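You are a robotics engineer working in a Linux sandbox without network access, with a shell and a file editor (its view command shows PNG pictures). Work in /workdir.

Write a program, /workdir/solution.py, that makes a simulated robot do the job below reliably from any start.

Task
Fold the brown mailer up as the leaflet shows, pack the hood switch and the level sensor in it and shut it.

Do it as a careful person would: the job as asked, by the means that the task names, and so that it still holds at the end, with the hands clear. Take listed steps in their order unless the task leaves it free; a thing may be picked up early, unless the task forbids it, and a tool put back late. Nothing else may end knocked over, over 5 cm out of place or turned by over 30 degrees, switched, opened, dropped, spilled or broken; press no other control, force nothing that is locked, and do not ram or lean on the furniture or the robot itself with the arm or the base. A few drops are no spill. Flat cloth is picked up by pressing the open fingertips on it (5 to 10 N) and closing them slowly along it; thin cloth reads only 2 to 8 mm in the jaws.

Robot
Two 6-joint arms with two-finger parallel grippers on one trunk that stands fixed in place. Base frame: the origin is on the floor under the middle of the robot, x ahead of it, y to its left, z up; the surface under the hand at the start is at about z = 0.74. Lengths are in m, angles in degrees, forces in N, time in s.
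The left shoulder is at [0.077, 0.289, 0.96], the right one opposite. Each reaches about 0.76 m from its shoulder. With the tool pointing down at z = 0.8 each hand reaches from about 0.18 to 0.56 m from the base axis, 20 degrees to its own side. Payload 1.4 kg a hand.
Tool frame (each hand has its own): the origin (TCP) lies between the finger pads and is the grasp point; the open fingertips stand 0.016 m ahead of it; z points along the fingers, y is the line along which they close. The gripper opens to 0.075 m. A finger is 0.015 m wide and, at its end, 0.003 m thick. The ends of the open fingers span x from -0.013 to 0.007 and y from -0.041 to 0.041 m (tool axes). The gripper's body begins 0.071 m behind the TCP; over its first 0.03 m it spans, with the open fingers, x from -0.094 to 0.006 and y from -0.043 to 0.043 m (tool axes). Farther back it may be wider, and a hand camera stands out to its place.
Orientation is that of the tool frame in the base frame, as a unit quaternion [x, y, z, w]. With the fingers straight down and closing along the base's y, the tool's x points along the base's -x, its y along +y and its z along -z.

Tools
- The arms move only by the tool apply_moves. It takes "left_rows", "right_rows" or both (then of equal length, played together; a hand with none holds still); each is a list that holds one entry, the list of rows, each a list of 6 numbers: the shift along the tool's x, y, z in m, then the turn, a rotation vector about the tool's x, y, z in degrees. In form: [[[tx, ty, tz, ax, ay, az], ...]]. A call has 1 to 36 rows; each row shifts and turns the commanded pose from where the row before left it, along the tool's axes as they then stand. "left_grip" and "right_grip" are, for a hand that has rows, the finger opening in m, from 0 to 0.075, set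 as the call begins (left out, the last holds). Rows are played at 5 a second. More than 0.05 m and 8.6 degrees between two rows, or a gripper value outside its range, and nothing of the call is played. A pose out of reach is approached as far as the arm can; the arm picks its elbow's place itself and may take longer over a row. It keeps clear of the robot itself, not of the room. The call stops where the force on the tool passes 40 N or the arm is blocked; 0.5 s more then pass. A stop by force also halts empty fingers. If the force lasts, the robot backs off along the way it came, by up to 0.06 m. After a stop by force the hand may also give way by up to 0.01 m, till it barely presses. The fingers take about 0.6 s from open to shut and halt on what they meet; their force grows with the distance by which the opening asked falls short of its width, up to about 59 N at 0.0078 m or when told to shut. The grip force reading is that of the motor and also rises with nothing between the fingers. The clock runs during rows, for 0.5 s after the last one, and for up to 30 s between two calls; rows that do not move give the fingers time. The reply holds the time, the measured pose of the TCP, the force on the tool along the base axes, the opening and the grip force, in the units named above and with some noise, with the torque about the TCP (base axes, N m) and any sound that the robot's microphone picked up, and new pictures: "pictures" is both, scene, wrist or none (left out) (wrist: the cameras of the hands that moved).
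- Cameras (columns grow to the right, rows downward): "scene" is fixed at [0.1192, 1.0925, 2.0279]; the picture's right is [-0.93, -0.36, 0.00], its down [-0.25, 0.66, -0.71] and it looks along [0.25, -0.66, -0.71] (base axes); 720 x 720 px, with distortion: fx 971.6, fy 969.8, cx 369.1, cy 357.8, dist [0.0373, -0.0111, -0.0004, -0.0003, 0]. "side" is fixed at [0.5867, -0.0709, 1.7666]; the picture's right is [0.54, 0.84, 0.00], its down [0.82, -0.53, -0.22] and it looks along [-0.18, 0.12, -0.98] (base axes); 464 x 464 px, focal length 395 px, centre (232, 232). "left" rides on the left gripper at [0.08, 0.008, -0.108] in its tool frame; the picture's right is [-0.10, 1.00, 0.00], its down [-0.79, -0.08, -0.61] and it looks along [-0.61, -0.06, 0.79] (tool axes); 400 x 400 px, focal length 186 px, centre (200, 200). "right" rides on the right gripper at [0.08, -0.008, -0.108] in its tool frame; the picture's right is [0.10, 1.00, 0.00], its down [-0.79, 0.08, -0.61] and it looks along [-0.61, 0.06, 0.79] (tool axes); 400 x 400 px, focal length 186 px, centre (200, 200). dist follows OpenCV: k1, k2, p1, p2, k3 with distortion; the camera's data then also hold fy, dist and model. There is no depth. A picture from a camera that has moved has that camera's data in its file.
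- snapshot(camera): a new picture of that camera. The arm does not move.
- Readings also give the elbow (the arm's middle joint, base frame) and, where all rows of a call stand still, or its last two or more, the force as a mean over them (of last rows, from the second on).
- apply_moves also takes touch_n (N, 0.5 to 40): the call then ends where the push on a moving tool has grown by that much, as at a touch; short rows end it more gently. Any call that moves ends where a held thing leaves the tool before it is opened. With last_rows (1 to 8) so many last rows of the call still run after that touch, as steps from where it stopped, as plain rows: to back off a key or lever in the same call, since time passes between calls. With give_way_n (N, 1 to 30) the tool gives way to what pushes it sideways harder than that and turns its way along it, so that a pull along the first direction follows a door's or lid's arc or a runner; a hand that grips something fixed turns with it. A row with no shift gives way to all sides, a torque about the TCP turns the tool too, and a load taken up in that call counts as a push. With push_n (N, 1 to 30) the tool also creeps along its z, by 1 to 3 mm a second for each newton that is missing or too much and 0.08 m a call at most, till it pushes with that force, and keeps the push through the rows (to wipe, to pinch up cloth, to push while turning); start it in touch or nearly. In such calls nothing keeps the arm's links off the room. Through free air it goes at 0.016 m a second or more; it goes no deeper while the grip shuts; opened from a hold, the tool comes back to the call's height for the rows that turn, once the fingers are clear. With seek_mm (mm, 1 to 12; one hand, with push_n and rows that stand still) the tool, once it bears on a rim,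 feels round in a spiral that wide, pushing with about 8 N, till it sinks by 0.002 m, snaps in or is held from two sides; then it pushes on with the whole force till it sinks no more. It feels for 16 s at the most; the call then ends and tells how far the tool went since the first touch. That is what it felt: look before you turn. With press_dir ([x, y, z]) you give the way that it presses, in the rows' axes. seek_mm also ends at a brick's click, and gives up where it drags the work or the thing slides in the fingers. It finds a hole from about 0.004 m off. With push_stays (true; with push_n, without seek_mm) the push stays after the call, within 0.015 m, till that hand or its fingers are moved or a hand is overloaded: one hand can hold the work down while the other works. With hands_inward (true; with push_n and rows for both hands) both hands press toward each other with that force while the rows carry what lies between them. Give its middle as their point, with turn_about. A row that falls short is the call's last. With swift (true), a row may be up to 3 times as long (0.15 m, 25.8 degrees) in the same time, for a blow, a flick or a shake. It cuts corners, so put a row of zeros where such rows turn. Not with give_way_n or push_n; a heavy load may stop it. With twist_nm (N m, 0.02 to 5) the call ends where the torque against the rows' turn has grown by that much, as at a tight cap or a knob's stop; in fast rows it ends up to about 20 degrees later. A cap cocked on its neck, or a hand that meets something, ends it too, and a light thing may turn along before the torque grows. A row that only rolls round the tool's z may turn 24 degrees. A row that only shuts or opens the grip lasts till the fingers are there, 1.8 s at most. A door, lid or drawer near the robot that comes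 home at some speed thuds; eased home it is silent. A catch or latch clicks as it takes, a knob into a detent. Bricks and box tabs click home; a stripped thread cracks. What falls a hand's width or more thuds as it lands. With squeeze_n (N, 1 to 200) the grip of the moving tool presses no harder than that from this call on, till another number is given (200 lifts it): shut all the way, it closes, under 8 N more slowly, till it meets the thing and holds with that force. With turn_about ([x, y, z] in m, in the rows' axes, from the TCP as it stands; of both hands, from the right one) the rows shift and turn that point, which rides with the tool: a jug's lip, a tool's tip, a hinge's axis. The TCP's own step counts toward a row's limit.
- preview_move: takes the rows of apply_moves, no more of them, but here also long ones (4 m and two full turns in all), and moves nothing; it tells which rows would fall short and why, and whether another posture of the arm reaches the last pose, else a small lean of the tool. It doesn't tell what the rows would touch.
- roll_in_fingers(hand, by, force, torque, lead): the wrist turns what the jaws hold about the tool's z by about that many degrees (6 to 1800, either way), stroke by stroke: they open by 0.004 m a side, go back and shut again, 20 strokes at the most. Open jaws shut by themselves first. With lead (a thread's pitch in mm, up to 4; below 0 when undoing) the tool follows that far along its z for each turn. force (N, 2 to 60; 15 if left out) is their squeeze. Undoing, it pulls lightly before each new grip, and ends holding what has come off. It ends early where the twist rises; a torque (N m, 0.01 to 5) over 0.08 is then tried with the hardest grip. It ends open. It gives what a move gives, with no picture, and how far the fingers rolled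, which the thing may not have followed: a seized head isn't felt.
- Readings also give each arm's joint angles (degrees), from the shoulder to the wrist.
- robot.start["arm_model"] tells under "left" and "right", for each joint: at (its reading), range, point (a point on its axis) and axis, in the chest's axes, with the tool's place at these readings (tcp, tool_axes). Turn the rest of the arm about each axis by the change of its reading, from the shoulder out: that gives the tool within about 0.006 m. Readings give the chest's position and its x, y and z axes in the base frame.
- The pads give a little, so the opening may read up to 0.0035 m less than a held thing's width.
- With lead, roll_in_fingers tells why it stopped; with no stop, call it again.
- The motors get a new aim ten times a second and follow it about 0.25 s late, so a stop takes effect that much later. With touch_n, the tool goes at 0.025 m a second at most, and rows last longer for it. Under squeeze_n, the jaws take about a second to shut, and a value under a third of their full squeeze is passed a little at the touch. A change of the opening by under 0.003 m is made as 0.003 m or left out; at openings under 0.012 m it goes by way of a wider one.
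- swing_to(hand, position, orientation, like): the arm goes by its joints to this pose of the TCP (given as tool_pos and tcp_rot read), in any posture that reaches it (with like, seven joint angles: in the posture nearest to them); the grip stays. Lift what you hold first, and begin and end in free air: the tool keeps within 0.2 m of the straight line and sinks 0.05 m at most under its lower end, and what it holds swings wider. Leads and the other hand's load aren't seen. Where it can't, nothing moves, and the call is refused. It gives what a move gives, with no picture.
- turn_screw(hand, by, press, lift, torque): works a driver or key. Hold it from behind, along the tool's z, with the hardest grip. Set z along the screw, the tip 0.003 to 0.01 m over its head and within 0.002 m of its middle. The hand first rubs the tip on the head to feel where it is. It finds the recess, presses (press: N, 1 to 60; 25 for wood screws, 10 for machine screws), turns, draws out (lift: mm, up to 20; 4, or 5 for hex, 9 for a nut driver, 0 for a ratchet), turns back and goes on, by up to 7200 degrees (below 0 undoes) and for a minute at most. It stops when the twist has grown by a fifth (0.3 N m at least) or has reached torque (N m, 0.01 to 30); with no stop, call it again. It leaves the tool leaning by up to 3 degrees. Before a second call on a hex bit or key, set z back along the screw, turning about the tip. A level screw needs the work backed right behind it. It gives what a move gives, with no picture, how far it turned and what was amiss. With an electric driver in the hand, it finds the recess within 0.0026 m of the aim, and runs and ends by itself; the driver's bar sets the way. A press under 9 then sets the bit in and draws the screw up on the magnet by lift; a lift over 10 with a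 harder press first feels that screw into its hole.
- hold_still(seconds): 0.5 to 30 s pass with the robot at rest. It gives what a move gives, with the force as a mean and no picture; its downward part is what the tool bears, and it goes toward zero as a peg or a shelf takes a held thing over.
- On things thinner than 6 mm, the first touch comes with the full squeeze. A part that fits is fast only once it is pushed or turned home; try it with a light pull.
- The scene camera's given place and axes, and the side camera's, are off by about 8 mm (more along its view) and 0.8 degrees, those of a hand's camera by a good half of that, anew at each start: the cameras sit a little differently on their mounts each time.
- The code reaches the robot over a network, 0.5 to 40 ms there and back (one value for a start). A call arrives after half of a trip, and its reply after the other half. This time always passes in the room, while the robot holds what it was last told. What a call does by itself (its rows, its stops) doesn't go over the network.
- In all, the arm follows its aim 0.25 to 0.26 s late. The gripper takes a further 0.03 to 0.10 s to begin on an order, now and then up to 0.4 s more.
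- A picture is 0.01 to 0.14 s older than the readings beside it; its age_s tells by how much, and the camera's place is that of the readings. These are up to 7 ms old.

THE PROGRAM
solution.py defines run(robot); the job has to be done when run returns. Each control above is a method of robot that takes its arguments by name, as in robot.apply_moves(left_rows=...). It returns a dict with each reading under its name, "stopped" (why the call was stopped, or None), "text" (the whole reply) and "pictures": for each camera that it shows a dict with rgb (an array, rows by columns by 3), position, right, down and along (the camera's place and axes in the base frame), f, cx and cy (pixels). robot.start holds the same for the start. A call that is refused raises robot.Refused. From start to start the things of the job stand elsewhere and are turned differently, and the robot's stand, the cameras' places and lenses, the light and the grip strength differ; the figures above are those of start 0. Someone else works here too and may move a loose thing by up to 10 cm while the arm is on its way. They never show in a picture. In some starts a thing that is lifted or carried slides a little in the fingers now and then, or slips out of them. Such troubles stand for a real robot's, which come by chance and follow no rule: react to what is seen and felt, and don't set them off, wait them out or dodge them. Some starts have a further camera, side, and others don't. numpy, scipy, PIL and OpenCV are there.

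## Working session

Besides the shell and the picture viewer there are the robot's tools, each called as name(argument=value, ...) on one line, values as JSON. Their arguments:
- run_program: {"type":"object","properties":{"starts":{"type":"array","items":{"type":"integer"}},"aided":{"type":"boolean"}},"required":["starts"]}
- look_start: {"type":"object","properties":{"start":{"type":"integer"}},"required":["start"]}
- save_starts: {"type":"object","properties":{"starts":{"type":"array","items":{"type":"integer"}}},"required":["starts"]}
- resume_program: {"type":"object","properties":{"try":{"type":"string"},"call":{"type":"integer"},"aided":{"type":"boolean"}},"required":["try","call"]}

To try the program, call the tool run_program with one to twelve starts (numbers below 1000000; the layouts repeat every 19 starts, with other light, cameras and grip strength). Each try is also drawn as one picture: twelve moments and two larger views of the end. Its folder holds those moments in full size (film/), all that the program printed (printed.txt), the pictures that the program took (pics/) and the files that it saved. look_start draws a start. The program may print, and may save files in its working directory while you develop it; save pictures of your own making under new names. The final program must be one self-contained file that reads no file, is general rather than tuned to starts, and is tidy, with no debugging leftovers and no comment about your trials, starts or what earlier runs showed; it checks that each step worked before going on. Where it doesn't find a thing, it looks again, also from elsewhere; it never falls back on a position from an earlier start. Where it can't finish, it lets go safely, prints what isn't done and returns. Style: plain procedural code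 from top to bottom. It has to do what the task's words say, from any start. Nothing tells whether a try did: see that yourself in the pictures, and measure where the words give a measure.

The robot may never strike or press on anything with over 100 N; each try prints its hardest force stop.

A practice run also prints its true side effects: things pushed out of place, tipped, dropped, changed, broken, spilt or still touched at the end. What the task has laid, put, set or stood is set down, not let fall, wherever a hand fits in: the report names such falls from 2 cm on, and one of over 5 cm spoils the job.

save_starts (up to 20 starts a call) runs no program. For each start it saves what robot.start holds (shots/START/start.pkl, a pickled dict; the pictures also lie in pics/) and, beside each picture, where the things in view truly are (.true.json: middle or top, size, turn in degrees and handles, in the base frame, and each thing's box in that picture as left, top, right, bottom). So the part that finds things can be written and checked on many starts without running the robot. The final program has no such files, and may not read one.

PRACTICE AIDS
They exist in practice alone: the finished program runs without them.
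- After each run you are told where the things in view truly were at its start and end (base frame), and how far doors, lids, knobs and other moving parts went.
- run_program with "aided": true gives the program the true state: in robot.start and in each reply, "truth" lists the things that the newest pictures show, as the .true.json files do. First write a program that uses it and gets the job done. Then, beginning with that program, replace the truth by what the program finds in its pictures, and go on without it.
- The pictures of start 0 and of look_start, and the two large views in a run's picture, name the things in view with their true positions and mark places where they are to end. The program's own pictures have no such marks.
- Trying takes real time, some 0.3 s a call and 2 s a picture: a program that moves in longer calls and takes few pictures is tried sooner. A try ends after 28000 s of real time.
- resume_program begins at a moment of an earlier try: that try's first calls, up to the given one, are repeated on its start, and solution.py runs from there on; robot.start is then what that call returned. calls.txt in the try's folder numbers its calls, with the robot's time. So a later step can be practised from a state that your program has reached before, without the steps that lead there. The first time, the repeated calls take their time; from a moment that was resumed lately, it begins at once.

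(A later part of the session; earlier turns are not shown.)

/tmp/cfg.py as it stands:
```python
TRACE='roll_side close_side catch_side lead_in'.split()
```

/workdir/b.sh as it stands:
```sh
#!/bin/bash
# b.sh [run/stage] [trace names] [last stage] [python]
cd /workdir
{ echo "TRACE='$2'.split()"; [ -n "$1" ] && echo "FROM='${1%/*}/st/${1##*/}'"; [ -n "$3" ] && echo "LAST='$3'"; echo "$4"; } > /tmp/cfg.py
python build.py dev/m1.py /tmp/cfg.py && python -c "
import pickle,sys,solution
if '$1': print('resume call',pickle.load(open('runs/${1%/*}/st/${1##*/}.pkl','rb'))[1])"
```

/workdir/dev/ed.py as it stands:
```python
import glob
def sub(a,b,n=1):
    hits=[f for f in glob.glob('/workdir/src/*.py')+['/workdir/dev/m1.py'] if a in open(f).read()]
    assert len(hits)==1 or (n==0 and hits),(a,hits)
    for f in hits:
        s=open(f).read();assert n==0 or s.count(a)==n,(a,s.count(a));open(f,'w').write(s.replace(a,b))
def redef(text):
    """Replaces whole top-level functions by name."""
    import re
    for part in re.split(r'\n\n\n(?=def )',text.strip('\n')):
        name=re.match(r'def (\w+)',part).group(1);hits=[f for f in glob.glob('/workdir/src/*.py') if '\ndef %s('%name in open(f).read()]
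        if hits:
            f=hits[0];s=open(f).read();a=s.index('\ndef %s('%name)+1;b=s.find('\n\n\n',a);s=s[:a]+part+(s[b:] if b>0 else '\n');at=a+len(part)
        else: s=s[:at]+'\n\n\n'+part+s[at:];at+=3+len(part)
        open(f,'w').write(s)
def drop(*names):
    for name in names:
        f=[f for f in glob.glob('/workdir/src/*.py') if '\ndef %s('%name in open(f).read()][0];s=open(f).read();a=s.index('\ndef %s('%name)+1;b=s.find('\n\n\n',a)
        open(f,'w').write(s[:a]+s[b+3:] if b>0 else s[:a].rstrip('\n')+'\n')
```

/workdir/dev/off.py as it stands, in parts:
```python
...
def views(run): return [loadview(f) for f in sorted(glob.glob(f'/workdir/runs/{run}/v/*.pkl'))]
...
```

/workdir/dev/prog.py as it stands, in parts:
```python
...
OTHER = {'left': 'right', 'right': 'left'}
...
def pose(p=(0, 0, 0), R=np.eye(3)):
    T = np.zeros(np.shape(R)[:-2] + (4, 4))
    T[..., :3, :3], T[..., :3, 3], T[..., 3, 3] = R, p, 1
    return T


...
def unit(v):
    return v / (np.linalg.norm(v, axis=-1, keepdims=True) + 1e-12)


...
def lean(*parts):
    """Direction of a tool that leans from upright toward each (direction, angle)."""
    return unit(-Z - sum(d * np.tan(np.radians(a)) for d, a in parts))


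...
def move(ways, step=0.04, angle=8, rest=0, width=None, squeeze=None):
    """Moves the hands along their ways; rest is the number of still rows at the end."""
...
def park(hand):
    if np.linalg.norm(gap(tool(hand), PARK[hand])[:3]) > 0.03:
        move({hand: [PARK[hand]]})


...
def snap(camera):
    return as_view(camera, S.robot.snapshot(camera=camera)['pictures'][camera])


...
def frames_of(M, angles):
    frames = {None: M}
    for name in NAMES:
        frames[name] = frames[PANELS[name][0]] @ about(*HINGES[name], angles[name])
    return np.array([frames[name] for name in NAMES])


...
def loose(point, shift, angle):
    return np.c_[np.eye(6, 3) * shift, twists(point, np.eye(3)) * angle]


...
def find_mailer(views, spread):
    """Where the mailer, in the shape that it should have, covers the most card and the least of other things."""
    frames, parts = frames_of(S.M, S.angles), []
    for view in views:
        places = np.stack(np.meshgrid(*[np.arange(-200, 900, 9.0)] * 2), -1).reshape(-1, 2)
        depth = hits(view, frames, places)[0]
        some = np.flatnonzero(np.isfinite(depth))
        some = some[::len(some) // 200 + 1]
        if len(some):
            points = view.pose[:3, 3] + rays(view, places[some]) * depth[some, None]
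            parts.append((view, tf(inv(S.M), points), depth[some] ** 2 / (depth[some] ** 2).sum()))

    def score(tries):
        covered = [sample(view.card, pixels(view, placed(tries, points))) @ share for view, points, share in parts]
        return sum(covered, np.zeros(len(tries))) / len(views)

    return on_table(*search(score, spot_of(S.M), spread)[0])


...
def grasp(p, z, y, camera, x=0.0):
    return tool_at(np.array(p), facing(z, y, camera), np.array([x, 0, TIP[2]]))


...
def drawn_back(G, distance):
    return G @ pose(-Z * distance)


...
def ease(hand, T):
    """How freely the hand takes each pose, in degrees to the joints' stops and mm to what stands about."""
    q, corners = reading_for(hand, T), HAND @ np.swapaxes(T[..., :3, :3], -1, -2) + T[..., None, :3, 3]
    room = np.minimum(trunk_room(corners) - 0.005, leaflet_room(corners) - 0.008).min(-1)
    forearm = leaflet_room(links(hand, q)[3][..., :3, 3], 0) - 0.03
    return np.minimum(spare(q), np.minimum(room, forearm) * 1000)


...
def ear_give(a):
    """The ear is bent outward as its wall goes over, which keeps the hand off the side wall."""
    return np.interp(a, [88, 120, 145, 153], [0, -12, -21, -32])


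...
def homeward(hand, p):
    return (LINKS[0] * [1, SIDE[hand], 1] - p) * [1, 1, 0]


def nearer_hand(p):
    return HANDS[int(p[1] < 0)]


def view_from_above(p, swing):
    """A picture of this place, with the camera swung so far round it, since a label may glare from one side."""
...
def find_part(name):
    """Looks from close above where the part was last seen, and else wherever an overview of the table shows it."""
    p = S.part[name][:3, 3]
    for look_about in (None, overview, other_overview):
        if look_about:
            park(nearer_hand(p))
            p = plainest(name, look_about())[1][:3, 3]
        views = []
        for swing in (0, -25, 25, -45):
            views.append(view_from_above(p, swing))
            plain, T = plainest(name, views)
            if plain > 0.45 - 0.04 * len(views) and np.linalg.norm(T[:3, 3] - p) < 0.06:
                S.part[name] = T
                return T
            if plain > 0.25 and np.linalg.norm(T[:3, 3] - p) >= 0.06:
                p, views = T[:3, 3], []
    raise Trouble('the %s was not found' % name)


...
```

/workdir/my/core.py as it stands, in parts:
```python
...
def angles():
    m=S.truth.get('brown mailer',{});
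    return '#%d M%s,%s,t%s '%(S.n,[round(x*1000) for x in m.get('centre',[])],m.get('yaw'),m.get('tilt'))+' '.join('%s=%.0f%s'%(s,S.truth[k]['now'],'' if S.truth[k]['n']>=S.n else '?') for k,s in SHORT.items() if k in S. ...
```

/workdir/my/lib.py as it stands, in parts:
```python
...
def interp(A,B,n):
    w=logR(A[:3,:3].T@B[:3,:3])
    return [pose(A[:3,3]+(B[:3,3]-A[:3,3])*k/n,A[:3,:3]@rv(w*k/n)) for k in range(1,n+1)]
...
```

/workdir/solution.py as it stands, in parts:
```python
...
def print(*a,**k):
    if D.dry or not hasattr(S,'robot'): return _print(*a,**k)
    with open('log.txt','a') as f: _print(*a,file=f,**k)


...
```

```bash
cd /workdir && PYTHONPATH=dev python - <<'E'
from ed import *
redef('''def view_from_above(p, ahead, aside):
    """A picture of this place from so far off the spot above it, since a label may glare from one side."""
    hand = nearer_hand(p)
    home = unit(homeward(hand, p))
    slant = np.interp(np.linalg.norm(homeward(hand, p)), [0.3, 0.6], [0, 35])
    G = drawn_back(grasp(p + np.cross(Z, home) * aside, lean((home, slant)), np.cross(Z, home), home), 0.14)
    T = max([pose(home * (back - ahead)) @ G for back in (0, 0.05, 0.1)], key=lambda T: min(ease(hand, T), 0))
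    park(OTHER[hand])
    move({hand: [T]}, rest=2, width=0.075, squeeze=200)
    return snap(hand)
''')
sub("""        for swing in (0, -25, 25, -45):
            views.append(view_from_above(p, swing))""","""        for off in ((0, 0), (0, 0.07), (0, -0.07), (0.06, 0)):
            views.append(view_from_above(p, *off))""")
E
./b.sh "" "" && python dev/dry.py 2 17 | cut -c1-200; cat src/60_walls.py
```

```text
start 2
The mailer is folded, packed and shut.
693s out:drag[5, 68, 30, 221, 178] wingr:views_of[26, 2, 102, 340, 208] wingr:steady[25, 2, 159, 475, 287] wingr:crack[26, 2, 101, 278, 265] wingr:sweep[18, 2, 138, 422, 222] wingr:stroke[26, 2, 93, 4
start 17
The mailer is folded, packed and shut.
710s asideh:park[2, 103, 172, 329, 219] out:drag[26, 37, 31, 226, 144] backl:views_of[15, 61, 21, 252, 120] wingr:views_of[19, 4, 102, 347, 149] wingr:steady[24, 4, 113, 394, 162] wingr:crack[7, 4, 94
# ---------------------------------------------------------------- the back and the front wall

KEEP = 0.61


def tipped(a):
    return about(*HINGES['base'], a)


def ear_lifter(side, a):
    """One fingertip on the back wall and one beyond its ear, turned about the first; and that point."""
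    out = Y * SIDE[side]
    p = X * 0.073 + out * 0.078 + Z * 0.002
    return about(p, np.cross(out, Z), a) @ grasp(p + out * 0.027, lean((-X, 8)), out, -X, 0.004), p


def wall_lifter(hand, a):
    """One fingertip on the side wall and one behind the raised ear, turned about the back wall's hinge."""
    out = Y * SIDE[hand]
    hinge = HINGES['back'][0] + out * 0.0992
    return about(hinge, -Y, a - 1.5) @ grasp(hinge + [0.0275, 0, 0.0006], lean((out, 8)), X, out, 0.0048), hinge


def ear_grasp(hand, wall, a, ear):
    away, out, name = PANELS[wall][1], Y * SIDE[hand], '%s %s ear' % (hand, wall)
    G = grasp(away * 0.069 + out * 0.117 + Z * MID, -away - 1.3 * out, Z, out)
    return panel(name, {wall: a, name: ear}) @ G


def ear_give(a):
    """The ear is bent outward as its wall goes over, which keeps the hand off the side wall."""
    return np.interp(a, [88, 120, 145, 153], [0, -12, -21, -32])


def bend_work(hand):
    G = ear_grasp(hand, 'back', 42, 26)
    return ([(hand, G), (hand, pose(Z * 0.03) @ drawn_back(G, 0.05)), (hand, ear_grasp(hand, 'back', 155, -30))]
            + holding(OTHER[hand]))


def back_work(hand):
    """Levering the wall turns the blank a little."""
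    return ([(OTHER[hand], ear_lifter(hand, a)[0]) for a in (0, 38)] + [(hand, wall_lifter(hand, a)[0]) for a in (0, 48)]
            + [(who, pose(R=turn(Z, -3 * SIDE[hand])) @ G) for who, G in bend_work(hand)])


def front_work(hand):
    return ([(OTHER[hand], tipped(a) @ lid_grasp(OTHER[hand], 85)) for a in (0, 30)]
            + [(hand, tipped(b) @ ear_grasp(hand, 'front', a - b, ear_give(a))) for a, b in ((48, 30), (70, 0), (155, 0))])


def lift_ear(side):
    """Catches the edge of the flat back ear with the far hand and bends it up a little."""
    hand, out = OTHER[side], Y * SIDE[side]
    G, p = ear_lifter(side, -2)

    def lifting(a):
        return push(ear_lifter(side, a)[0], -24 * Z - 5 * out, p, np.cross(out, Z) * np.clip(a / 100, 0, 0.1))

    press(hand, G, 0.066, 24, p, 0.02)
    go(hand, lifting(-2), rest=5, width=0.02, squeeze=11)
    go(hand, *map(lifting, np.linspace(3, 36, 8)), angle=1.8, rest=0)
    let_go(hand, opening(hand) + 0.016)
    go(hand, pose(Z * 0.015 + out * 0.004) @ ear_lifter(side, 29)[0], pose(Z * 0.06) @ ear_lifter(side, 12)[0],
       step=0.025, rest=0)
    S.angles[side + ' back ear'] = 14


def lift_back(hand):
    """Levers the back wall through the first stiffness of its crease, by the rear edge of the raised ear."""
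    G, hinge = wall_lifter(hand, 0)

    def lifting(a, torque):
        return push(wall_lifter(hand, a)[0], -10 * Z, hinge, -Y * torque)

    press(hand, G, 0.069, 4, hinge, 0.035)
    grip(hand, 0.02, 4, 25)
    go(hand, *[lifting(a, min(0.38, a * 0.032)) for a in range(0, 49, 6)], angle=3.1, rest=0)
    wait(4)
    go(hand, lifting(25, 0), angle=4)
    let_go(hand, 0.06)
    go(hand, drawn_back(local(hand), 0.05), step=0.025, rest=0)
    S.angles['back'] = 22


def pinch_ear(hand, wall, start, ear, tilt, width):
    """Takes the ear by its faces, the hand turned as if the wall and the ear had risen to these angles."""
    G = tipped(tilt) @ ear_grasp(hand, wall, start - tilt, ear)
    now = tipped(tilt) @ ear_grasp(hand, wall, S.angles[wall], S.angles['%s %s ear' % (hand, wall)])
    G[:3, 3] += (tf(now, TIP) - tf(G, TIP)) * (1 if tilt else 0.5)
    travel(hand, pose(Z * 0.03) @ drawn_back(G, 0.05), drawn_back(G, 0.04), width=width)
    go(hand, G)
    pinch(hand, wall + ' ear')
    S.angles['%s %s ear' % (hand, wall)] = ear


def bend(hand, wall, start, tilt, top=151):
    """Bends the wall by its ear far past upright, since the card springs back, and eases it back again."""
    name, away = '%s %s ear' % (hand, wall), PANELS[wall][1]
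    first, ear, rest = S.angles[wall], S.angles[name], KEEP * (top - 10)
    hinge, axis = HINGES[wall][0] + Y * SIDE[hand] * 0.085, HINGES[wall][1]

    def bent(a, ear, tilt, torque):
        down = 7 * min(1, torque / 0.3) * (1 - tilt / 45) + max(0, torque - 0.38) * 25
        return push(tipped(tilt) @ ear_grasp(hand, wall, a - tilt, ear), -down * Z, hinge, axis * torque)

    def need(a):
        return np.clip(0.03 * (a - first), 0, 0.38) + np.interp(a, [134, 146], [0, 0.2])

    def rising(a):
        return bent(a, ear_give(a) + np.interp(a, [start, max(100, start + 5)], [ear, 0]),
                    np.interp(a, [start, start + 22], [tilt, 0]), need(a))

    go(hand, *map(rising, np.linspace(start, top, 28)), step=0.025, rest=3)
    aim = top
    for _ in range(3):
        face = local(hand)[:3, 1] * ear_grasp(hand, wall, 0, 0)[2, 1]
        short = top - np.degrees(np.arctan2(-face @ away, face[2])) % 360
        if short < 1:
            break
        aim += min(short, 5)
        go(hand, rising(aim), rest=3)
    wait(5)
    go(hand, *[bent(a, min(-8, ear_give(a)), 0, need(top) * (a - rest) / (top - rest))
               for a in np.linspace(top, rest, 9)[1:]], step=0.025, angle=8)
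    let_go(hand, 0.028)
    go(hand, drawn_back(local(hand), 0.04), pose(Z * 0.03) @ drawn_back(local(hand), 0.08), step=0.025, rest=0)
    S.angles.update({wall: rest, name: -5, '%s %s ear' % (OTHER[hand], wall): -11})


def raise_back(hand):
    ear = hand + ' back ear'
    if S.angles['back'] < 12:
        slide(back_work(hand), 6)
        if S.angles[ear] < 10:
            park(hand)
            lift_ear(hand)
            travel(OTHER[hand], watch_pose(OTHER[hand]))
            look(*HANDS, changed=[ear])
            expect(ear, 7)
        lift_back(hand)
        look(hand, changed=['back'])
        expect('back', 12)
    if S.angles['back'] < 70:
        if min(ease(who, S.M @ G) for who, G in bend_work(hand)) < 4:
            slide(bend_work(hand), 5)
        start = max(42, S.angles['back'])
        pinch_ear(hand, 'back', start, np.interp(start, [42, 70], [26, 10]), 0, 0.04)
        bend(hand, 'back', start, 0)
        S.angles[hand + ' wing'] = -24
        look(hand, changed=['back', hand + ' wing'])
        expect('back', 70)


def raise_front(hand):
    """The hand on the lid tips the mailer, so that the other can take the flat front wall by an ear."""
    holder, back, tilt = OTHER[hand], S.angles['back'], 0

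    def tipping(a):
        return push(tipped(a) @ lid_grasp(holder, back), -3 * Z, X * 0.049)

    if S.angles['front'] > 70:
        return
    steady(hand, 'lid', front_work(hand), 8)
    if S.angles['front'] < 30:
        go(holder, *map(tipping, (0, 10, 20, 30)), step=0.025, angle=5)
        S.angles.update(base=22, back=back - 7)
        look(changed=['base'])
        expect('base', 12)
        tilt = S.angles['base']
    start = max(48, S.angles['front'])
    pinch_ear(hand, 'front', start, 0, tilt, 0.05)
    go(holder, *[tipping(a) for a in (20, 10) if tilt], lid_borne(holder, 14, back + 2), step=0.025)
    S.angles.update(base=0, back=back + 5)
    bend(hand, 'front', start, tilt)
    look(hand, changed=['front'])
    expect('front', 70)
```

```bash
cd /workdir && cat build.py && python build.py && python - <<'E'
import ast,re,collections
s=open('solution.py').read();t=ast.parse(s)
names=collections.Counter(n.id for n in ast.walk(t) if isinstance(n,ast.Name) and isinstance(n.ctx,ast.Load))
print('unused',[n.name for n in t.body if isinstance(n,ast.FunctionDef) and not names[n.name]],[x.id for n in t.body if isinstance(n,ast.Assign) for x in ast.walk(n.targets[0]) if isinstance(x,ast.Name) and not names[x.id]])
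for f in ast.walk(t):
    if isinstance(f,ast.FunctionDef):
        L={n.id for n in ast.walk(f) if isinstance(n,ast.Name) and isinstance(n.ctx,ast.Load)}
        u=[a.arg for a in f.args.args if a.arg not in L]+[n.id for n in ast.walk(f) if isinstance(n,ast.Name) and isinstance(n.ctx,ast.Store) and n.id not in L and n.id!='_']
        if u: print(f.name,u)
print('long',[(i+1,len(l)) for i,l in enumerate(s.split('\n')) if len(l)>120])
print(sorted(set(re.findall(r'\bS\.(\w+)',s))))
E
cat src/00_maths.py; sed -n 1,94p src/10_arm.py; cat src/20_model.py; sed -n 1,47p src/45_room.py
```

```text
"""python build.py            -> final solution.py
   python build.py dev/x.py   -> solution.py with dev hooks and that main"""
import sys,glob
parts=[open(f).read().rstrip('\n') for f in sorted(glob.glob('/workdir/src/[0-9]*.py'))]
final='\n\n\n'.join(parts)+'\n'
open('/workdir/dev/prog.py','w').write(final)
if len(sys.argv)>1 and sys.argv[1]=='lib': sys.exit()
extra=''.join('\n\n'+open(f).read() for f in (['/workdir/dev/hooks.py']+sys.argv[1:] if len(sys.argv)>1 else []))
open('/workdir/solution.py','w').write(final+extra)
import re,collections
twice=[k for k,n in collections.Counter(re.findall(r'^def (\w+)',final,re.M)).items() if n>1]
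assert not twice,twice
unused ['run'] []
long [(708, 121), (712, 122), (765, 121), (778, 122), (1021, 121), (1155, 138), (1269, 121), (1275, 123)]
['M', 'angles', 'brown', 'clicks', 'command', 'errors', 'fixed', 'holds', 'lag', 'leaflet', 'load', 'mount', 'offset', 'packed', 'part', 'read', 'reply', 'robot', 'seat', 'slack', 'stand', 'table', 'tips']
"""Folds the brown mailer, packs the hood switch and the level sensor in it and shuts it.

Lengths are in m and angles in degrees; only joint angles and rotation vectors are in radians.
The mailer's frame lies on the table under the middle of its base, x toward the lid, y to its left.
"""
from types import SimpleNamespace

import cv2
import numpy as np
from scipy.linalg import block_diag
from scipy.spatial.transform import Rotation

X, Y, Z = np.eye(3)
HANDS = ('left', 'right')
SIDE = {'left': 1, 'right': -1}
OTHER = {'left': 'right', 'right': 'left'}
TABLE = 0.74
DOWN = np.diag([-1.0, 1.0, -1.0])
TIP = np.array([0.003, 0, 0.016])
PALM = np.array([0.006, 0, -0.08])

S = SimpleNamespace()


class Trouble(Exception):
    """A step has gone wrong."""


# ---------------------------------------------------------------- poses

def pose(p=(0, 0, 0), R=np.eye(3)):
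    T = np.zeros(np.shape(R)[:-2] + (4, 4))
    T[..., :3, :3], T[..., :3, 3], T[..., 3, 3] = R, p, 1
    return T


def inv(T):
    return pose(-T[:3, :3].T @ T[:3, 3], T[:3, :3].T)


def tf(T, points):
    return np.asarray(points) @ T[:3, :3].T + T[:3, 3]


def unit(v):
    return v / (np.linalg.norm(v, axis=-1, keepdims=True) + 1e-12)


def cs(a):
    return np.array([np.cos(np.radians(a)), np.sin(np.radians(a))])


def turn(axis, a):
    """Rotation about a unit axis; an array of angles gives an array of rotations."""
    K = np.cross(np.eye(3), axis)
    c, s = cs(a)[..., None, None]
    return np.eye(3) + s * K + (1 - c) * K @ K


def from_vector(w):
    return Rotation.from_rotvec(w).as_matrix()


def about(p, axis, a):
    R = turn(axis, a)
    return pose(p - R @ p, R)


def gap(A, B):
    """Shift and rotation vector that lead from B to A."""
    return np.r_[A[:3, 3] - B[:3, 3], Rotation.from_matrix(A[:3, :3] @ B[:3, :3].T).as_rotvec()]


def moved(T, e):
    return pose(T[:3, 3] + e[:3], from_vector(e[3:]) @ T[:3, :3])


def between(A, B, step=0.048, angle=8.4, least=1):
    """Poses from A (left out) to B, no farther apart than the step and the angle."""
    e = gap(B, A)
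    n = int(np.ceil(max(np.linalg.norm(e[:3]) / step, np.degrees(np.linalg.norm(e[3:])) / angle, least, 1)))
    return [moved(A, e * k / n) for k in range(1, n + 1)]


def on_table(x, y, yaw):
    return pose(np.stack([x, y, TABLE + 0 * x], -1), turn(Z, yaw))


def spot_of(T):
    return np.r_[T[:2, 3], np.degrees(np.arctan2(T[1, 0], T[0, 0]))]


def lean(*parts):
    """Direction of a tool that leans from upright toward each (direction, angle)."""
    return unit(-Z - sum(d * np.tan(np.radians(a)) for d, a in parts))


def facing(z, y, camera):
    """Tool axes: fingers along z, closing along y, the hand's camera toward that side."""
    y = unit(y) * np.sign(np.cross(y, z) @ camera)
    return np.c_[np.cross(y, unit(z)), y, unit(z)]


def tool_at(p, R, tip=TIP):
    return pose(p - R @ tip, R)


def finger(R, toward, width, x=0.004):
    """Tip of the finger that lies toward that direction, in the tool's axes."""
    return np.array([x, np.sign(R[:, 1] @ toward) * width / 2, TIP[2]])
# ---------------------------------------------------------------- arms

# The left arm with its joints at STRAIGHT; the right arm is its mirror image.
STRAIGHT = np.radians([0, 0, 90, 0, 90, 0])
LINKS = np.array([[0.06, 0.3, 0.96], [0.02, 0, 0], [0, 0, 0.264], [0.245, 0, 0.06], [0.074, 0, 0], [0, 0, 0]])
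AXES = (-Z, Y, Y, Y, Z, -X)
WRIST = np.array([-0.044, 0, -0.1663])
LIMITS = np.radians([[-148, -88, 28, -88, 2, -118], [173, 118, 175, 88, 178, 118]])
STIFFNESS = np.array([80, 80, 80, 10, 10, 10.0])
BACKLASH = np.radians([0.19, 0.09, 0.02, 0.07, 0.13, 0.09])
USUAL_ERRORS = np.array([0.3, 0.12, 0.15, 2.5, 1.2, 2.3, 1.2, 3, 0.8, 0.2, 0.2, 0.05, 0.6, 0.6, 0.6, 0.5, 0.5, 0.5])
PARK = {hand: pose([0.3, SIDE[hand] * 0.36, 0.97], DOWN) for hand in HANDS}


def mirrored(hand, T):
    m = np.array([1, SIDE[hand], 1, 1])
    return T * m * m[:, None]


def links(hand, q):
    """Frames of the six joints and of the tool."""
    frames = [np.eye(4)]
    for i in range(6):
        frames.append(frames[-1] @ pose(LINKS[i], turn(AXES[i], np.degrees(q[..., i] - STRAIGHT[i]))))
    frames.append(frames[-1] @ pose(R=turn(Y, 90)) @ pose(-WRIST))
    return [mirrored(hand, T) for T in frames[1:]]


def fk(hand, q):
    return links(hand, q)[-1]


def jacobian(hand, q):
    frames = links(hand, q)
    axes = np.array([T[:3, :3] @ (a * [SIDE[hand], 1, SIDE[hand]]) for T, a in zip(frames, AXES)])
    arms = np.array([frames[-1][:3, 3] - T[:3, 3] for T in frames[:-1]])
    return np.c_[np.cross(axes, arms), axes].T


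def ik(hand, T):
    """Joint angles for one pose or many; out of reach, the elbow is given as overstretched."""
    T = mirrored(hand, T)
    w = T[..., :3, 3] + T[..., :3, :3] @ WRIST - LINKS[0]
    bearing = np.arctan2(w[..., 1], w[..., 0])
    R = turn(Z, -np.degrees(bearing)) @ T[..., :3, :3]
    pitch = np.arctan2(-R[..., 2, 2], R[..., 0, 2])
    under = -np.sin(pitch)[..., None] * R[..., 0, :] - np.cos(pitch)[..., None] * R[..., 2, :]
    out = np.hypot(w[..., 0], w[..., 1]) - LINKS[1, 0] - LINKS[4, 0] * np.cos(pitch)
    up = w[..., 2] + LINKS[4, 0] * np.sin(pitch)
    far, upper, lower = np.hypot(out, up), LINKS[2, 2], np.linalg.norm(LINKS[3])
    rise = np.arccos(np.clip((upper ** 2 + far ** 2 - lower ** 2) / (2 * upper * far), -1, 1))
    fall = np.arccos(np.clip((lower ** 2 + far ** 2 - upper ** 2) / (2 * lower * far), -1, 1))
    shoulder = np.arctan2(out, up) - rise
    elbow = np.arctan2(LINKS[3, 2], LINKS[3, 0]) + rise + fall - 10 * np.maximum(far - upper - lower, 0)
    return np.stack([-bearing, shoulder, elbow, pitch - shoulder - elbow + np.pi / 2,
                     np.arccos(np.clip(-R[..., 1, 2], -1, 1)), np.arctan2(under[..., 1], under[..., 0])], -1)


def spare(q):
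    """Degrees that are left to the nearest joint stop; those of a stretching elbow are soon used up."""
    return np.degrees(np.minimum((q - LIMITS[0]) * [1, 1, 0.45, 1, 1, 1], LIMITS[1] - q).min(-1))


def trunk_room(points):
    """How far points keep from the shelf on the robot's trunk and from its shoulders."""
    x, y, z = np.moveaxis(points, -1, 0)
    return np.minimum(np.maximum(x - 0.165, z - 0.86), np.hypot(x - LINKS[0, 0], abs(y) - LINKS[0, 1]) - 0.08)


def burdens(q):
    """A measure of the torque that the arm's own weight puts on each joint."""
    frames = links('left', q)
    elbow, wrist, palm = frames[2][:3, 3], frames[3][:3, 3], tf(frames[-1], [-0.04, 0, -0.1])

    def lever(j, p):
        return np.cross(p - frames[j][:3, 3], frames[j][:3, :3] @ AXES[j])[2]

    return np.array([0, 0.9 * lever(1, elbow) + 0.8 * lever(1, wrist) + 1.2 * lever(1, palm),
                     0.8 * lever(2, wrist) + 1.2 * lever(2, palm), 4 * lever(3, palm), 4 * lever(4, palm), 0])


def friction(q):
    """How far each joint trails its aim: the half width and the middle of its dead band."""
    burden = burdens(q)
    width = abs(burden) * [0, 1.25, 1, 1, 1, 0] + [0.44, 0.5, 0.6, 1.15, 1.03, 0.95]
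    return np.radians(width), np.radians([0, -0.1 - 0.15 * burden[1], -0.18, 0, 0, 0])


def sag(q):
    return np.radians(burdens(q) * [0, 0.54, 0, 1.5, 1.4, 0])


def true_pose(hand, q):
    """Where the tool really is when its motors read q."""
# ---------------------------------------------------------------- the mailer and the hands as shapes

CARD = 0.0028
MID = CARD / 2


def both_sides(half):
    return half + [(u, -v) for u, v in half[::-1] if v]


# name: parent, direction away from the hinge, the hinge's place along it, outline in mm on the flat blank.
# The base has a hinge too: the mailer tips about its rear edge.
PANELS = {
    'base': (None, -X, -0.05, both_sides([(-49, 88), (49, 88)])),
    'front': ('base', -X, 0.049, both_sides([(-93, 0), (-95, 6), (-99, 10), (-104.2, 11.3), (-104.2, 85), (-49, 85)])),
    'back': ('base', X, 0.049, both_sides([(49, 85), (104.2, 85)])),
    'lid': ('back', X, 0.1042, both_sides([(104.2, 77), (198, 77)])),
    'tuck': ('lid', X, 0.198, both_sides([(198, 73), (228, 72.7), (238, 69.7), (245, 62.5), (247.7, 52)])),
}
EAR = [(52.3, 85), (52.3, 127), (56, 130.3), (86.5, 130.3), (101, 105), (102.3, 85)]
for _side, _sign in SIDE.items():
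    for _name, _parent, _hinge, _outline in (
            ('front ear', 'front', 0.085, [(-u, v) for u, v in EAR[::-1]]),
            ('back ear', 'back', 0.085, EAR),
            ('wing', 'lid', 0.077,
             [(107, 77), (110.5, 90), (118, 101.5), (130, 113), (147, 123.5), (176, 123.5), (191.5, 77)]),
            ('outer', 'base', 0.0882, [(-50.3, 88.2), (-50.3, 143.2), (50.3, 143.2), (50.3, 88.2)]),
            ('top', _side + ' outer', 0.1432, [(-46.2, 143.2), (-46.2, 150.2), (46.2, 150.2), (46.2, 143.2)]),
            ('inner', _side + ' top', 0.1502,
             [(-46, 150.2), (-43.5, 204), (-9, 204), (-8, 207), (8, 207), (9, 204), (43.5, 204), (46, 150.2)])):
        PANELS[_side + ' ' + _name] = (_parent, _sign * Y, _hinge, [(u, _sign * v) for u, v in _outline[::_sign]])
NAMES = list(PANELS)
OUTLINES = {name: np.array([(u, v, 0) for u, v in panel[3]]) / 1000 + Z * MID for name, panel in PANELS.items()}
HINGES = {name: (away * place + Z * MID, np.cross(away, Z)) for name, (_, away, place, _) in PANELS.items()}


def panel(name, angles):
    """Where the panel of the flat blank has gone, in the mailer's frame."""
    if name is None:
        return np.eye(4)
    return panel(PANELS[name][0], angles) @ about(*HINGES[name], angles.get(name, 0))


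def panel_at(name, a):
    return panel(name, {**S.angles, name: a})


def block(xs, ys, zs):
    return np.array([(x, y, z) for x in xs for y in ys for z in zs])


def hand_blocks(width):
    """Corners of the convex parts of a hand, in the tool's axes: fingers, body, wrist, camera and its stalk."""
    fingers = [np.vstack([block((back, 0.007), (s * width / 2, s * (width / 2 + thick)), (z,))
                          for z, back, thick in part])
               for s in (-1, 1) for part in (((0.016, -0.003, 0.003), (-0.026, -0.042, 0.012)),
                                             ((-0.026, -0.042, 0.012), (-0.05, -0.09, 0.028), (-0.071, -0.09, 0.028)))]
    return fingers + [block((-0.094, 0.006), (-0.048, 0.048), (-0.06, -0.09)),
                      block((-0.08, -0.008), (-0.036, 0.036), (-0.09, -0.205)),
                      block((0.065, 0.1), (-0.022, 0.022), (-0.095, -0.128)),
                      block((-0.01, 0.07), (-0.012, 0.012), (-0.11, -0.135))]


HAND = np.vstack(hand_blocks(0.03))
# ---------------------------------------------------------------- the table, the leaflet and the two parts

# Points on the leaflet's page in mm, leftward and upward: on its brown drawings, and on the paper round them.
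DRAWN = [(-90, 22), (-140, 22), (-190, 22), (-90, 73), (-140, 73), (-190, 73), (38, 56), (15, 77), (-25, 27),
         (-45, 48), (165, 68), (135, 65), (105, 55), (160, 220), (130, 222), (100, 225)]
PAPER = [(v, h) for v in (-180, -100, 0, 135) for h in (2, 98)] + [(v, h) for v in (-214, -67, 68, 205) for h in (25, 70)]
SLANT = 30


def like_table(view):
    return (view.hue > S.brown[view.camera] - 0.43) | (view.light > np.log(225))


def find_table(views):
    """The table's outline as rows of an inward normal and an offset."""
    grid = table_grid(np.arange(0.05, 0.9, 0.005), np.arange(-0.75, 0.75, 0.005))
    votes = sum(sample(np.float32(like_table(view) - 0.5) * view.clear, pixels(view, grid)) for view in views)
    top = cv2.morphologyEx(np.uint8(votes > 0), cv2.MORPH_OPEN, np.ones((15, 15)))
    contours = cv2.findContours(top, cv2.RETR_EXTERNAL, cv2.CHAIN_APPROX_SIMPLE)[0]
    if not contours:
        raise Trouble('the table was not found')
    columns, rows = cv2.approxPolyDP(cv2.convexHull(max(contours, key=cv2.contourArea)), 1.5, True)[:, 0].T
    corners = grid[rows, columns]
    inward = np.cross(Z, unit(np.roll(corners, -1, 0) - corners))
    inward *= np.sign(((corners.mean(0) - corners) * inward).sum(1))[:, None]
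    return inward, (inward * corners).sum(1)


def table_room(points):
    return (points @ S.table[0].T - S.table[1]).min(-1)


def find_leaflet(views):
    left, up = np.transpose(DRAWN + PAPER) / 1000
    points = np.c_[up * cs(SLANT)[1], left, up * cs(SLANT)[0]]
    signs = np.repeat([1, -1], [len(DRAWN), len(PAPER)]) / len(points)
    best, score = search(lambda tries: sum(sample(view.card, pixels(view, placed(tries, points))) @ signs
                                           for view in views), (0.68, 0, 0), (0.27, 0.5, 45), 12000)
    return on_table(*best), score


def leaflet_room(points, slant=SLANT):
    """How far points keep from the leaflet's stand, its face taken to slant so much."""
    u, v, z = np.moveaxis(tf(inv(S.leaflet), points), -1, 0)
    return np.max([z * cs(slant)[1] - u * cs(slant)[0], abs(v) - 0.21, z - 0.265, u - 0.2], 0)
```

```bash
cd /workdir && awk 'length>120' solution.py
```

```text
    """The angles that explain the pictures best if this hinge has moved; a side wall's top moves with its neighbours."""
        tries = [{name: a} for a in S.angles[name] + np.arange(-150, 150, 3) if -25 < a < (50 if name == 'base' else 135)]
            parts.append((leverage @ np.c_[loose(S.M[:3, 3], 0.02, 4)[:, [0, 1, 5]], -effect], offset, weight, leverage))
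PAPER = [(v, h) for v in (-180, -100, 0, 135) for h in (2, 98)] + [(v, h) for v in (-214, -67, 68, 205) for h in (25, 70)]
    for u, v, z, *angles in ((0.02, 0.16, 0.11, 110, 0, 10), (0, 0.17, 0.14, 90, 0, 38), (-0.04, 0.14, 0.1, 135, 28, 38),
            + [table_room(placed(tries, FLOOR)).min(1) * 1000 + 12, 26 - np.linalg.norm((tries - [0.39, 0, 0]) * [60, 50, 0.25], axis=1)])
    return ([(OTHER[hand], ear_lifter(hand, a)[0]) for a in (0, 38)] + [(hand, wall_lifter(hand, a)[0]) for a in (0, 48)]
            + [(hand, tipped(b) @ ear_grasp(hand, 'front', a - b, ear_give(a))) for a, b in ((48, 30), (70, 0), (155, 0))])
```

```bash
cd /workdir && PYTHONPATH=dev python - <<'E'
from ed import *
sub("""if this hinge has moved; a side wall's top moves with its neighbours.""","""if this hinge has moved, or the whole side wall with this top.""")
sub("""        tries = [{name: a} for a in S.angles[name] + np.arange(-150, 150, 3) if -25 < a < (50 if name == 'base' else 135)]
""","""        most = 50 if name == 'base' else 135
        tries = [{name: a} for a in S.angles[name] + np.arange(-150, 150, 3) if -25 < a < most]
""")
sub("""        frames, parts = frames_of(S.M, S.angles), []
        for view, effect in zip(views, effects):""","""        frames, slides, parts = frames_of(S.M, S.angles), loose(S.M[:3, 3], 0.02, 4)[:, [0, 1, 5]], []
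        for view, effect in zip(views, effects):""")
sub("np.c_[loose(S.M[:3, 3], 0.02, 4)[:, [0, 1, 5]], -effect]","np.c_[slides, -effect]")
sub("PAPER = [(v, h) for v in (-180, -100, 0, 135) for h in (2, 98)] + [(v, h) for v in (-214, -67, 68, 205) for h in (25, 70)]",
"PAPER = ([(v, h) for v in (-180, -100, 0, 135) for h in (2, 98)]\n         + [(v, h) for v in (-214, -67, 68, 205) for h in (25, 70)])")
sub("""(0, 0.17, 0.14, 90, 0, 38), (-0.04, 0.14, 0.1, 135, 28, 38),
                             (-0.06, 0.13, 0.13, 180, 28, 5), (-0.02, 0.12, 0.11, 210, 10, 35)):""","""(0, 0.17, 0.14, 90, 0, 38),
                             (-0.04, 0.14, 0.1, 135, 28, 38), (-0.06, 0.13, 0.13, 180, 28, 5),
                             (-0.02, 0.12, 0.11, 210, 10, 35)):""")
sub("* 1000 + 12, 26 - np.linalg.norm(","* 1000 + 12,\n               26 - np.linalg.norm(")
sub("for a in (0, 38)] + [(hand, wall_lifter","for a in (0, 38)]\n            + [(hand, wall_lifter")
sub("ear_give(a))) for a, b in ((48, 30), (70, 0), (155, 0))])","ear_give(a)))\n               for a, b in ((48, 30), (70, 0), (155, 0))])")
sub("""
S = SimpleNamespace()
""","""
# What is known so far.
# Of the robot: its last reply, and the number of clicks that it has heard.
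# Of each arm: its command, load and joints (read, lag, slack), what it holds, and its calibration (errors, offset,
#   stand, and for the camera tips, seat and mount).
# Of the mailer: its frame M, its hinges' angles, which of these are fixed, and its brown in each camera.
# Of the rest: the table, the leaflet, the pose of each part, and where the packed ones lie.
S = SimpleNamespace()
""")
E
./b.sh "" "lead_in press_home" && python dev/dry.py 4 | cut -c1-150 && awk 'length>120' dev/prog.py
```

```text
start 4
The mailer is folded, packed and shut.
697s out:drag[26, 24, 28, 223, 174] backl:views_of[18, 64, 25, 255, 208] wingr:views_of[26, 3, 106, 340, 212] wingr:steady[25, 3, 149, 471, 206] wingr
```

run_program(starts=[87,89,90,91,94,99,100,104,107,112,116,120], aided=true)

```text
start 87: the program ran to its end; ended at 911 s after 580 calls; force stops 0; side effects: none; picture: runs/122_start87/film.png
truly, at the start (base frame, m): brown mailer middle [0.434, -0.189, 0.741], turned -66.0 degrees; hood switch middle [0.536, 0.177, 0.748], turned -87.0 degrees; brown mailer inside top [0.438, -0.187, 0.743], turned -66.0 degrees; level sensor middle [0.433, -0.431, 0.748], turned -124.0 degrees; brown mailer right front ear middle [0.409, -0.316, 0.741], turned to -0.0 degrees (shut 90.0, open 0.0); brown mailer right inner wall middle [0.506, -0.35, 0.741], turned to -0.0 degrees (shut 90.0, open 0.0); brown mailer right wall top middle [0.494, -0.323, 0.741], turned to -0.0 degrees (shut 90.0, open 0.0); brown mailer right outer wall middle [0.482, -0.295, 0.741], turned to -0.0 degrees (shut 90.0, open 0.0)
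truly, at the end (base frame, m): brown mailer middle [0.391, 0.028, 0.741], turned -103.0 degrees; hood switch middle [0.406, 0.064, 0.751], turned -14.0 degrees; brown mailer inside top [0.395, 0.027, 0.743], turned -103.0 degrees; level sensor middle [0.371, -0.002, 0.751], turned -46.0 degrees; brown mailer left wall top middle [0.41, 0.111, 0.796], turned to 93.8 degrees (shut 90.0, open 0.0); brown mailer right wall top middle [0.371, -0.055, 0.797], turned to 89.5 degrees (shut 90.0, open 0.0); brown mailer left outer wall middle [0.411, 0.115, 0.769], turned to 89.5 degrees (shut 90.0, open 0.0); brown mailer right outer wall middle [0.37, -0.058, 0.769], turned to 89.5 degrees (shut 90.0, open 0.0); brown mailer right front ear middle [0.344, -0.048, 0.768], turned to 89.4 degrees (shut 90.0, open 0.0); brown mailer left front ear middle [0.383, 0.118, 0.768], turned to 89.4 degrees (shut 90.0, open 0.0); brown mailer right lid wing middle [0.374, -0.047, 0.774], turned to 88.9 degrees (shut 90.0, open 0.0); brown mailer left lid wing middle [0.409, 0.101, 0.775], turned to 95.7 degrees (shut 90.0, open 0.0); brown mailer left inner wall middle [0.41, 0.108, 0.769], turned to 85.4 degrees (shut 90.0, open 0.0); brown mailer right inner wall middle [0.372, -0.051, 0.77], turned to 89.8 degrees (shut 90.0, open 0.0); brown mailer left back ear middle [0.437, 0.105, 0.767], turned to 89.5 degrees (shut 90.0, open 0.0); brown mailer right back ear middle [0.397, -0.061, 0.767], turned to 89.4 degrees (shut 90.0, open 0.0)
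truly, parts that move: brown mailer right front ear turns from 90 (shut) to 0 (open) degrees: -0 at the start, -26.9 to 149.6 on the way, 89.4 at the end; brown mailer right inner wall turns from 90 (shut) to 0 (open) degrees: -0 at the start, -0 to 111.8 on the way, 89.8 at the end; brown mailer right wall top turns from 90 (shut) to 0 (open) degrees: -0 at the start, -0 to 97.9 on the way, 89.5 at the end; brown mailer right outer wall turns from 90 (shut) to 0 (open) degrees: -0 at the start, -0 to 90.4 on the way, 89.5 at the end; brown mailer left front ear turns from 90 (shut) to 0 (open) degrees: -0 at the start, -28.9 to 148.1 on the way, 89.4 at the end; brown mailer front wall turns from 90 (shut) to 0 (open) degrees: 0 at the start, 0 to 92.9 on the way, 89.2 at the end; brown mailer left outer wall turns from 90 (shut) to 0 (open) degrees: -0 at the start, -0 to 90.5 on the way, 89.5 at the end; brown mailer left wall top turns from 90 (shut) to 0 (open) degrees: -0 at the start, -0 to 99 on the way, 93.8 at the end
trying again, since the hinge "left wing" stands at only 84 degrees
trying again, since the hinge "right wing" stands at only 84 degrees
The mailer is folded, packed and shut.

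start 89: the program ran to its end; ended at 863 s after 549 calls; force stops 1, the hardest at 49 N; side effects: none; picture: runs/122_start89/film.png
truly, at the start (base frame, m): brown mailer middle [0.34, -0.037, 0.741], turned -93.0 degrees; hood switch middle [0.396, 0.359, 0.748], turned -58.0 degrees; brown mailer inside top [0.344, -0.037, 0.743], turned -93.0 degrees; level sensor middle [0.442, -0.24, 0.748], turned -94.0 degrees; brown mailer right wall top middle [0.332, -0.184, 0.741], turned to -0.0 degrees (shut 90.0, open 0.0); brown mailer right outer wall middle [0.334, -0.153, 0.741], turned to -0.0 degrees (shut 90.0, open 0.0); brown mailer right inner wall middle [0.331, -0.214, 0.741], turned to -0.0 degrees (shut 90.0, open 0.0); brown mailer right back ear middle [0.409, -0.147, 0.741], turned to 0.0 degrees (shut 90.0, open 0.0); brown mailer right front ear middle [0.259, -0.139, 0.741], turned to -0.0 degrees (shut 90.0, open 0.0); brown mailer right lid wing middle [0.486, -0.142, 0.741], turned to 0.0 degrees (shut 90.0, open 0.0); brown mailer back wall middle [0.417, -0.041, 0.741], turned to -0.0 degrees (shut 90.0, open 0.0); brown mailer left front ear middle [0.271, 0.073, 0.741], turned to -0.0 degrees (shut 90.0, open 0.0); brown mailer front wall middle [0.264, -0.033, 0.741], turned to 0.0 degrees (shut 90.0, open 0.0); brown mailer left outer wall middle [0.346, 0.079, 0.741], turned to -0.0 degrees (shut 90.0, open 0.0); brown mailer left wall top middle [0.348, 0.11, 0.741], turned to -0.0 degrees (shut 90.0, open 0.0); brown mailer lid middle [0.491, -0.045, 0.741], turned to -0.0 degrees (shut 90.0, open 0.0)
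truly, at the end (base frame, m): brown mailer middle [0.39, 0.041, 0.741], turned -102.0 degrees; hood switch middle [0.401, 0.074, 0.751], turned -12.0 degrees; brown mailer inside top [0.394, 0.04, 0.743], turned -102.0 degrees; level sensor middle [0.385, 0.017, 0.751], turned -41.0 degrees; brown mailer left wall top middle [0.408, 0.124, 0.796], turned to 93.0 degrees (shut 90.0, open 0.0); brown mailer right wall top middle [0.373, -0.043, 0.797], turned to 89.8 degrees (shut 90.0, open 0.0); brown mailer left outer wall middle [0.408, 0.127, 0.769], turned to 89.5 degrees (shut 90.0, open 0.0); brown mailer right outer wall middle [0.372, -0.046, 0.769], turned to 89.5 degrees (shut 90.0, open 0.0); brown mailer left lid wing middle [0.407, 0.116, 0.774], turned to 89.9 degrees (shut 90.0, open 0.0); brown mailer left front ear middle [0.38, 0.13, 0.768], turned to 89.4 degrees (shut 90.0, open 0.0); brown mailer right front ear middle [0.345, -0.037, 0.768], turned to 89.4 degrees (shut 90.0, open 0.0); brown mailer left inner wall middle [0.407, 0.12, 0.769], turned to 86.3 degrees (shut 90.0, open 0.0); brown mailer right lid wing middle [0.376, -0.035, 0.774], turned to 90.0 degrees (shut 90.0, open 0.0); brown mailer right inner wall middle [0.374, -0.039, 0.77], turned to 89.4 degrees (shut 90.0, open 0.0); brown mailer left back ear middle [0.434, 0.118, 0.767], turned to 89.9 degrees (shut 90.0, open 0.0); brown mailer lid middle [0.391, 0.041, 0.794], turned to 91.5 degrees (shut 90.0, open 0.0)
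truly, parts that move: brown mailer right wall top turns from 90 (shut) to 0 (open) degrees: -0 at the start, -0 to 98.7 on the way, 89.8 at the end; brown mailer right outer wall turns from 90 (shut) to 0 (open) degrees: -0 at the start, -0 to 90.5 on the way, 89.5 at the end; brown mailer right inner wall turns from 90 (shut) to 0 (open) degrees: -0 at the start, -0 to 111.6 on the way, 89.4 at the end; brown mailer right back ear turns from 90 (shut) to 0 (open) degrees: 0 at the start, -29.5 to 172 on the way, 89.4 at the end; brown mailer right front ear turns from 90 (shut) to 0 (open) degrees: -0 at the start, -26.9 to 156.9 on the way, 89.4 at the end; brown mailer right lid wing turns from 90 (shut) to 0 (open) degrees: 0 at the start, -0.6 to 163.1 on the way, 90 at the end; brown mailer back wall turns from 90 (shut) to 0 (open) degrees: -0 at the start, -0 to 147.4 on the way, 91.2 at the end; brown mailer left front ear turns from 90 (shut) to 0 (open) degrees: -0 at the start, -28.5 to 154.1 on the way, 89.4 at the end
#281 STOP stopped in row 6 (left hand): the force on the tool passed its limit at 49 N (the readings are from after the 
trying again, since stopped in row 6 (left hand): the force on the tool passed its limit at 49 N (the readings are from after the 
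The mailer is folded, packed and shut.

start 90: the program ran to its end; ended at 845 s after 549 calls; force stops 0; side effects: none; picture: runs/122_start90/film.png
truly, at the start (base frame, m): brown mailer middle [0.397, 0.078, 0.741], turned -122.0 degrees; hood switch middle [0.502, 0.39, 0.748], turned -83.0 degrees; brown mailer inside top [0.4, 0.076, 0.743], turned -122.0 degrees; level sensor middle [0.457, -0.228, 0.748], turned -83.0 degrees; brown mailer right inner wall middle [0.304, -0.072, 0.741], turned to -0.0 degrees (shut 90.0, open 0.0); brown mailer right wall top middle [0.32, -0.047, 0.741], turned to -0.0 degrees (shut 90.0, open 0.0); brown mailer right outer wall middle [0.336, -0.02, 0.741], turned to -0.0 degrees (shut 90.0, open 0.0); brown mailer right back ear middle [0.405, -0.051, 0.741], turned to 0.0 degrees (shut 90.0, open 0.0); brown mailer right front ear middle [0.277, 0.028, 0.741], turned to -0.0 degrees (shut 90.0, open 0.0); brown mailer right lid wing middle [0.475, -0.084, 0.741], turned to 0.0 degrees (shut 90.0, open 0.0); brown mailer back wall middle [0.462, 0.038, 0.741], turned to -0.0 degrees (shut 90.0, open 0.0); brown mailer front wall middle [0.332, 0.118, 0.741], turned to 0.0 degrees (shut 90.0, open 0.0); brown mailer lid middle [0.526, -0.001, 0.741], turned to -0.0 degrees (shut 90.0, open 0.0); brown mailer tuck flap middle [0.586, -0.039, 0.741], turned to -0.0 degrees (shut 90.0, open 0.0); brown mailer left back ear middle [0.516, 0.129, 0.741], turned to 0.0 degrees (shut 90.0, open 0.0); brown mailer left outer wall middle [0.458, 0.177, 0.741], turned to -0.0 degrees (shut 90.0, open 0.0)
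truly, at the end (base frame, m): brown mailer middle [0.399, -0.03, 0.741], turned -78.0 degrees; hood switch middle [0.396, 0.004, 0.751], turned 13.0 degrees; brown mailer inside top [0.403, -0.029, 0.743], turned -78.0 degrees; level sensor middle [0.4, -0.06, 0.751], turned -15.0 degrees; brown mailer right wall top middle [0.417, -0.113, 0.796], turned to 94.0 degrees (shut 90.0, open 0.0); brown mailer left wall top middle [0.381, 0.053, 0.797], turned to 88.0 degrees (shut 90.0, open 0.0); brown mailer right outer wall middle [0.418, -0.117, 0.769], turned to 89.5 degrees (shut 90.0, open 0.0); brown mailer left outer wall middle [0.38, 0.056, 0.769], turned to 89.5 degrees (shut 90.0, open 0.0); brown mailer left front ear middle [0.353, 0.047, 0.768], turned to 89.4 degrees (shut 90.0, open 0.0); brown mailer right front ear middle [0.39, -0.119, 0.768], turned to 89.4 degrees (shut 90.0, open 0.0); brown mailer left lid wing middle [0.384, 0.045, 0.775], turned to 90.5 degrees (shut 90.0, open 0.0); brown mailer right lid wing middle [0.416, -0.103, 0.775], turned to 95.2 degrees (shut 90.0, open 0.0); brown mailer right inner wall middle [0.417, -0.11, 0.769], turned to 85.3 degrees (shut 90.0, open 0.0); brown mailer left inner wall middle [0.382, 0.049, 0.77], turned to 91.3 degrees (shut 90.0, open 0.0); brown mailer right back ear middle [0.444, -0.107, 0.767], turned to 89.7 degrees (shut 90.0, open 0.0); brown mailer left back ear middle [0.407, 0.059, 0.767], turned to 89.4 degrees (shut 90.0, open 0.0)
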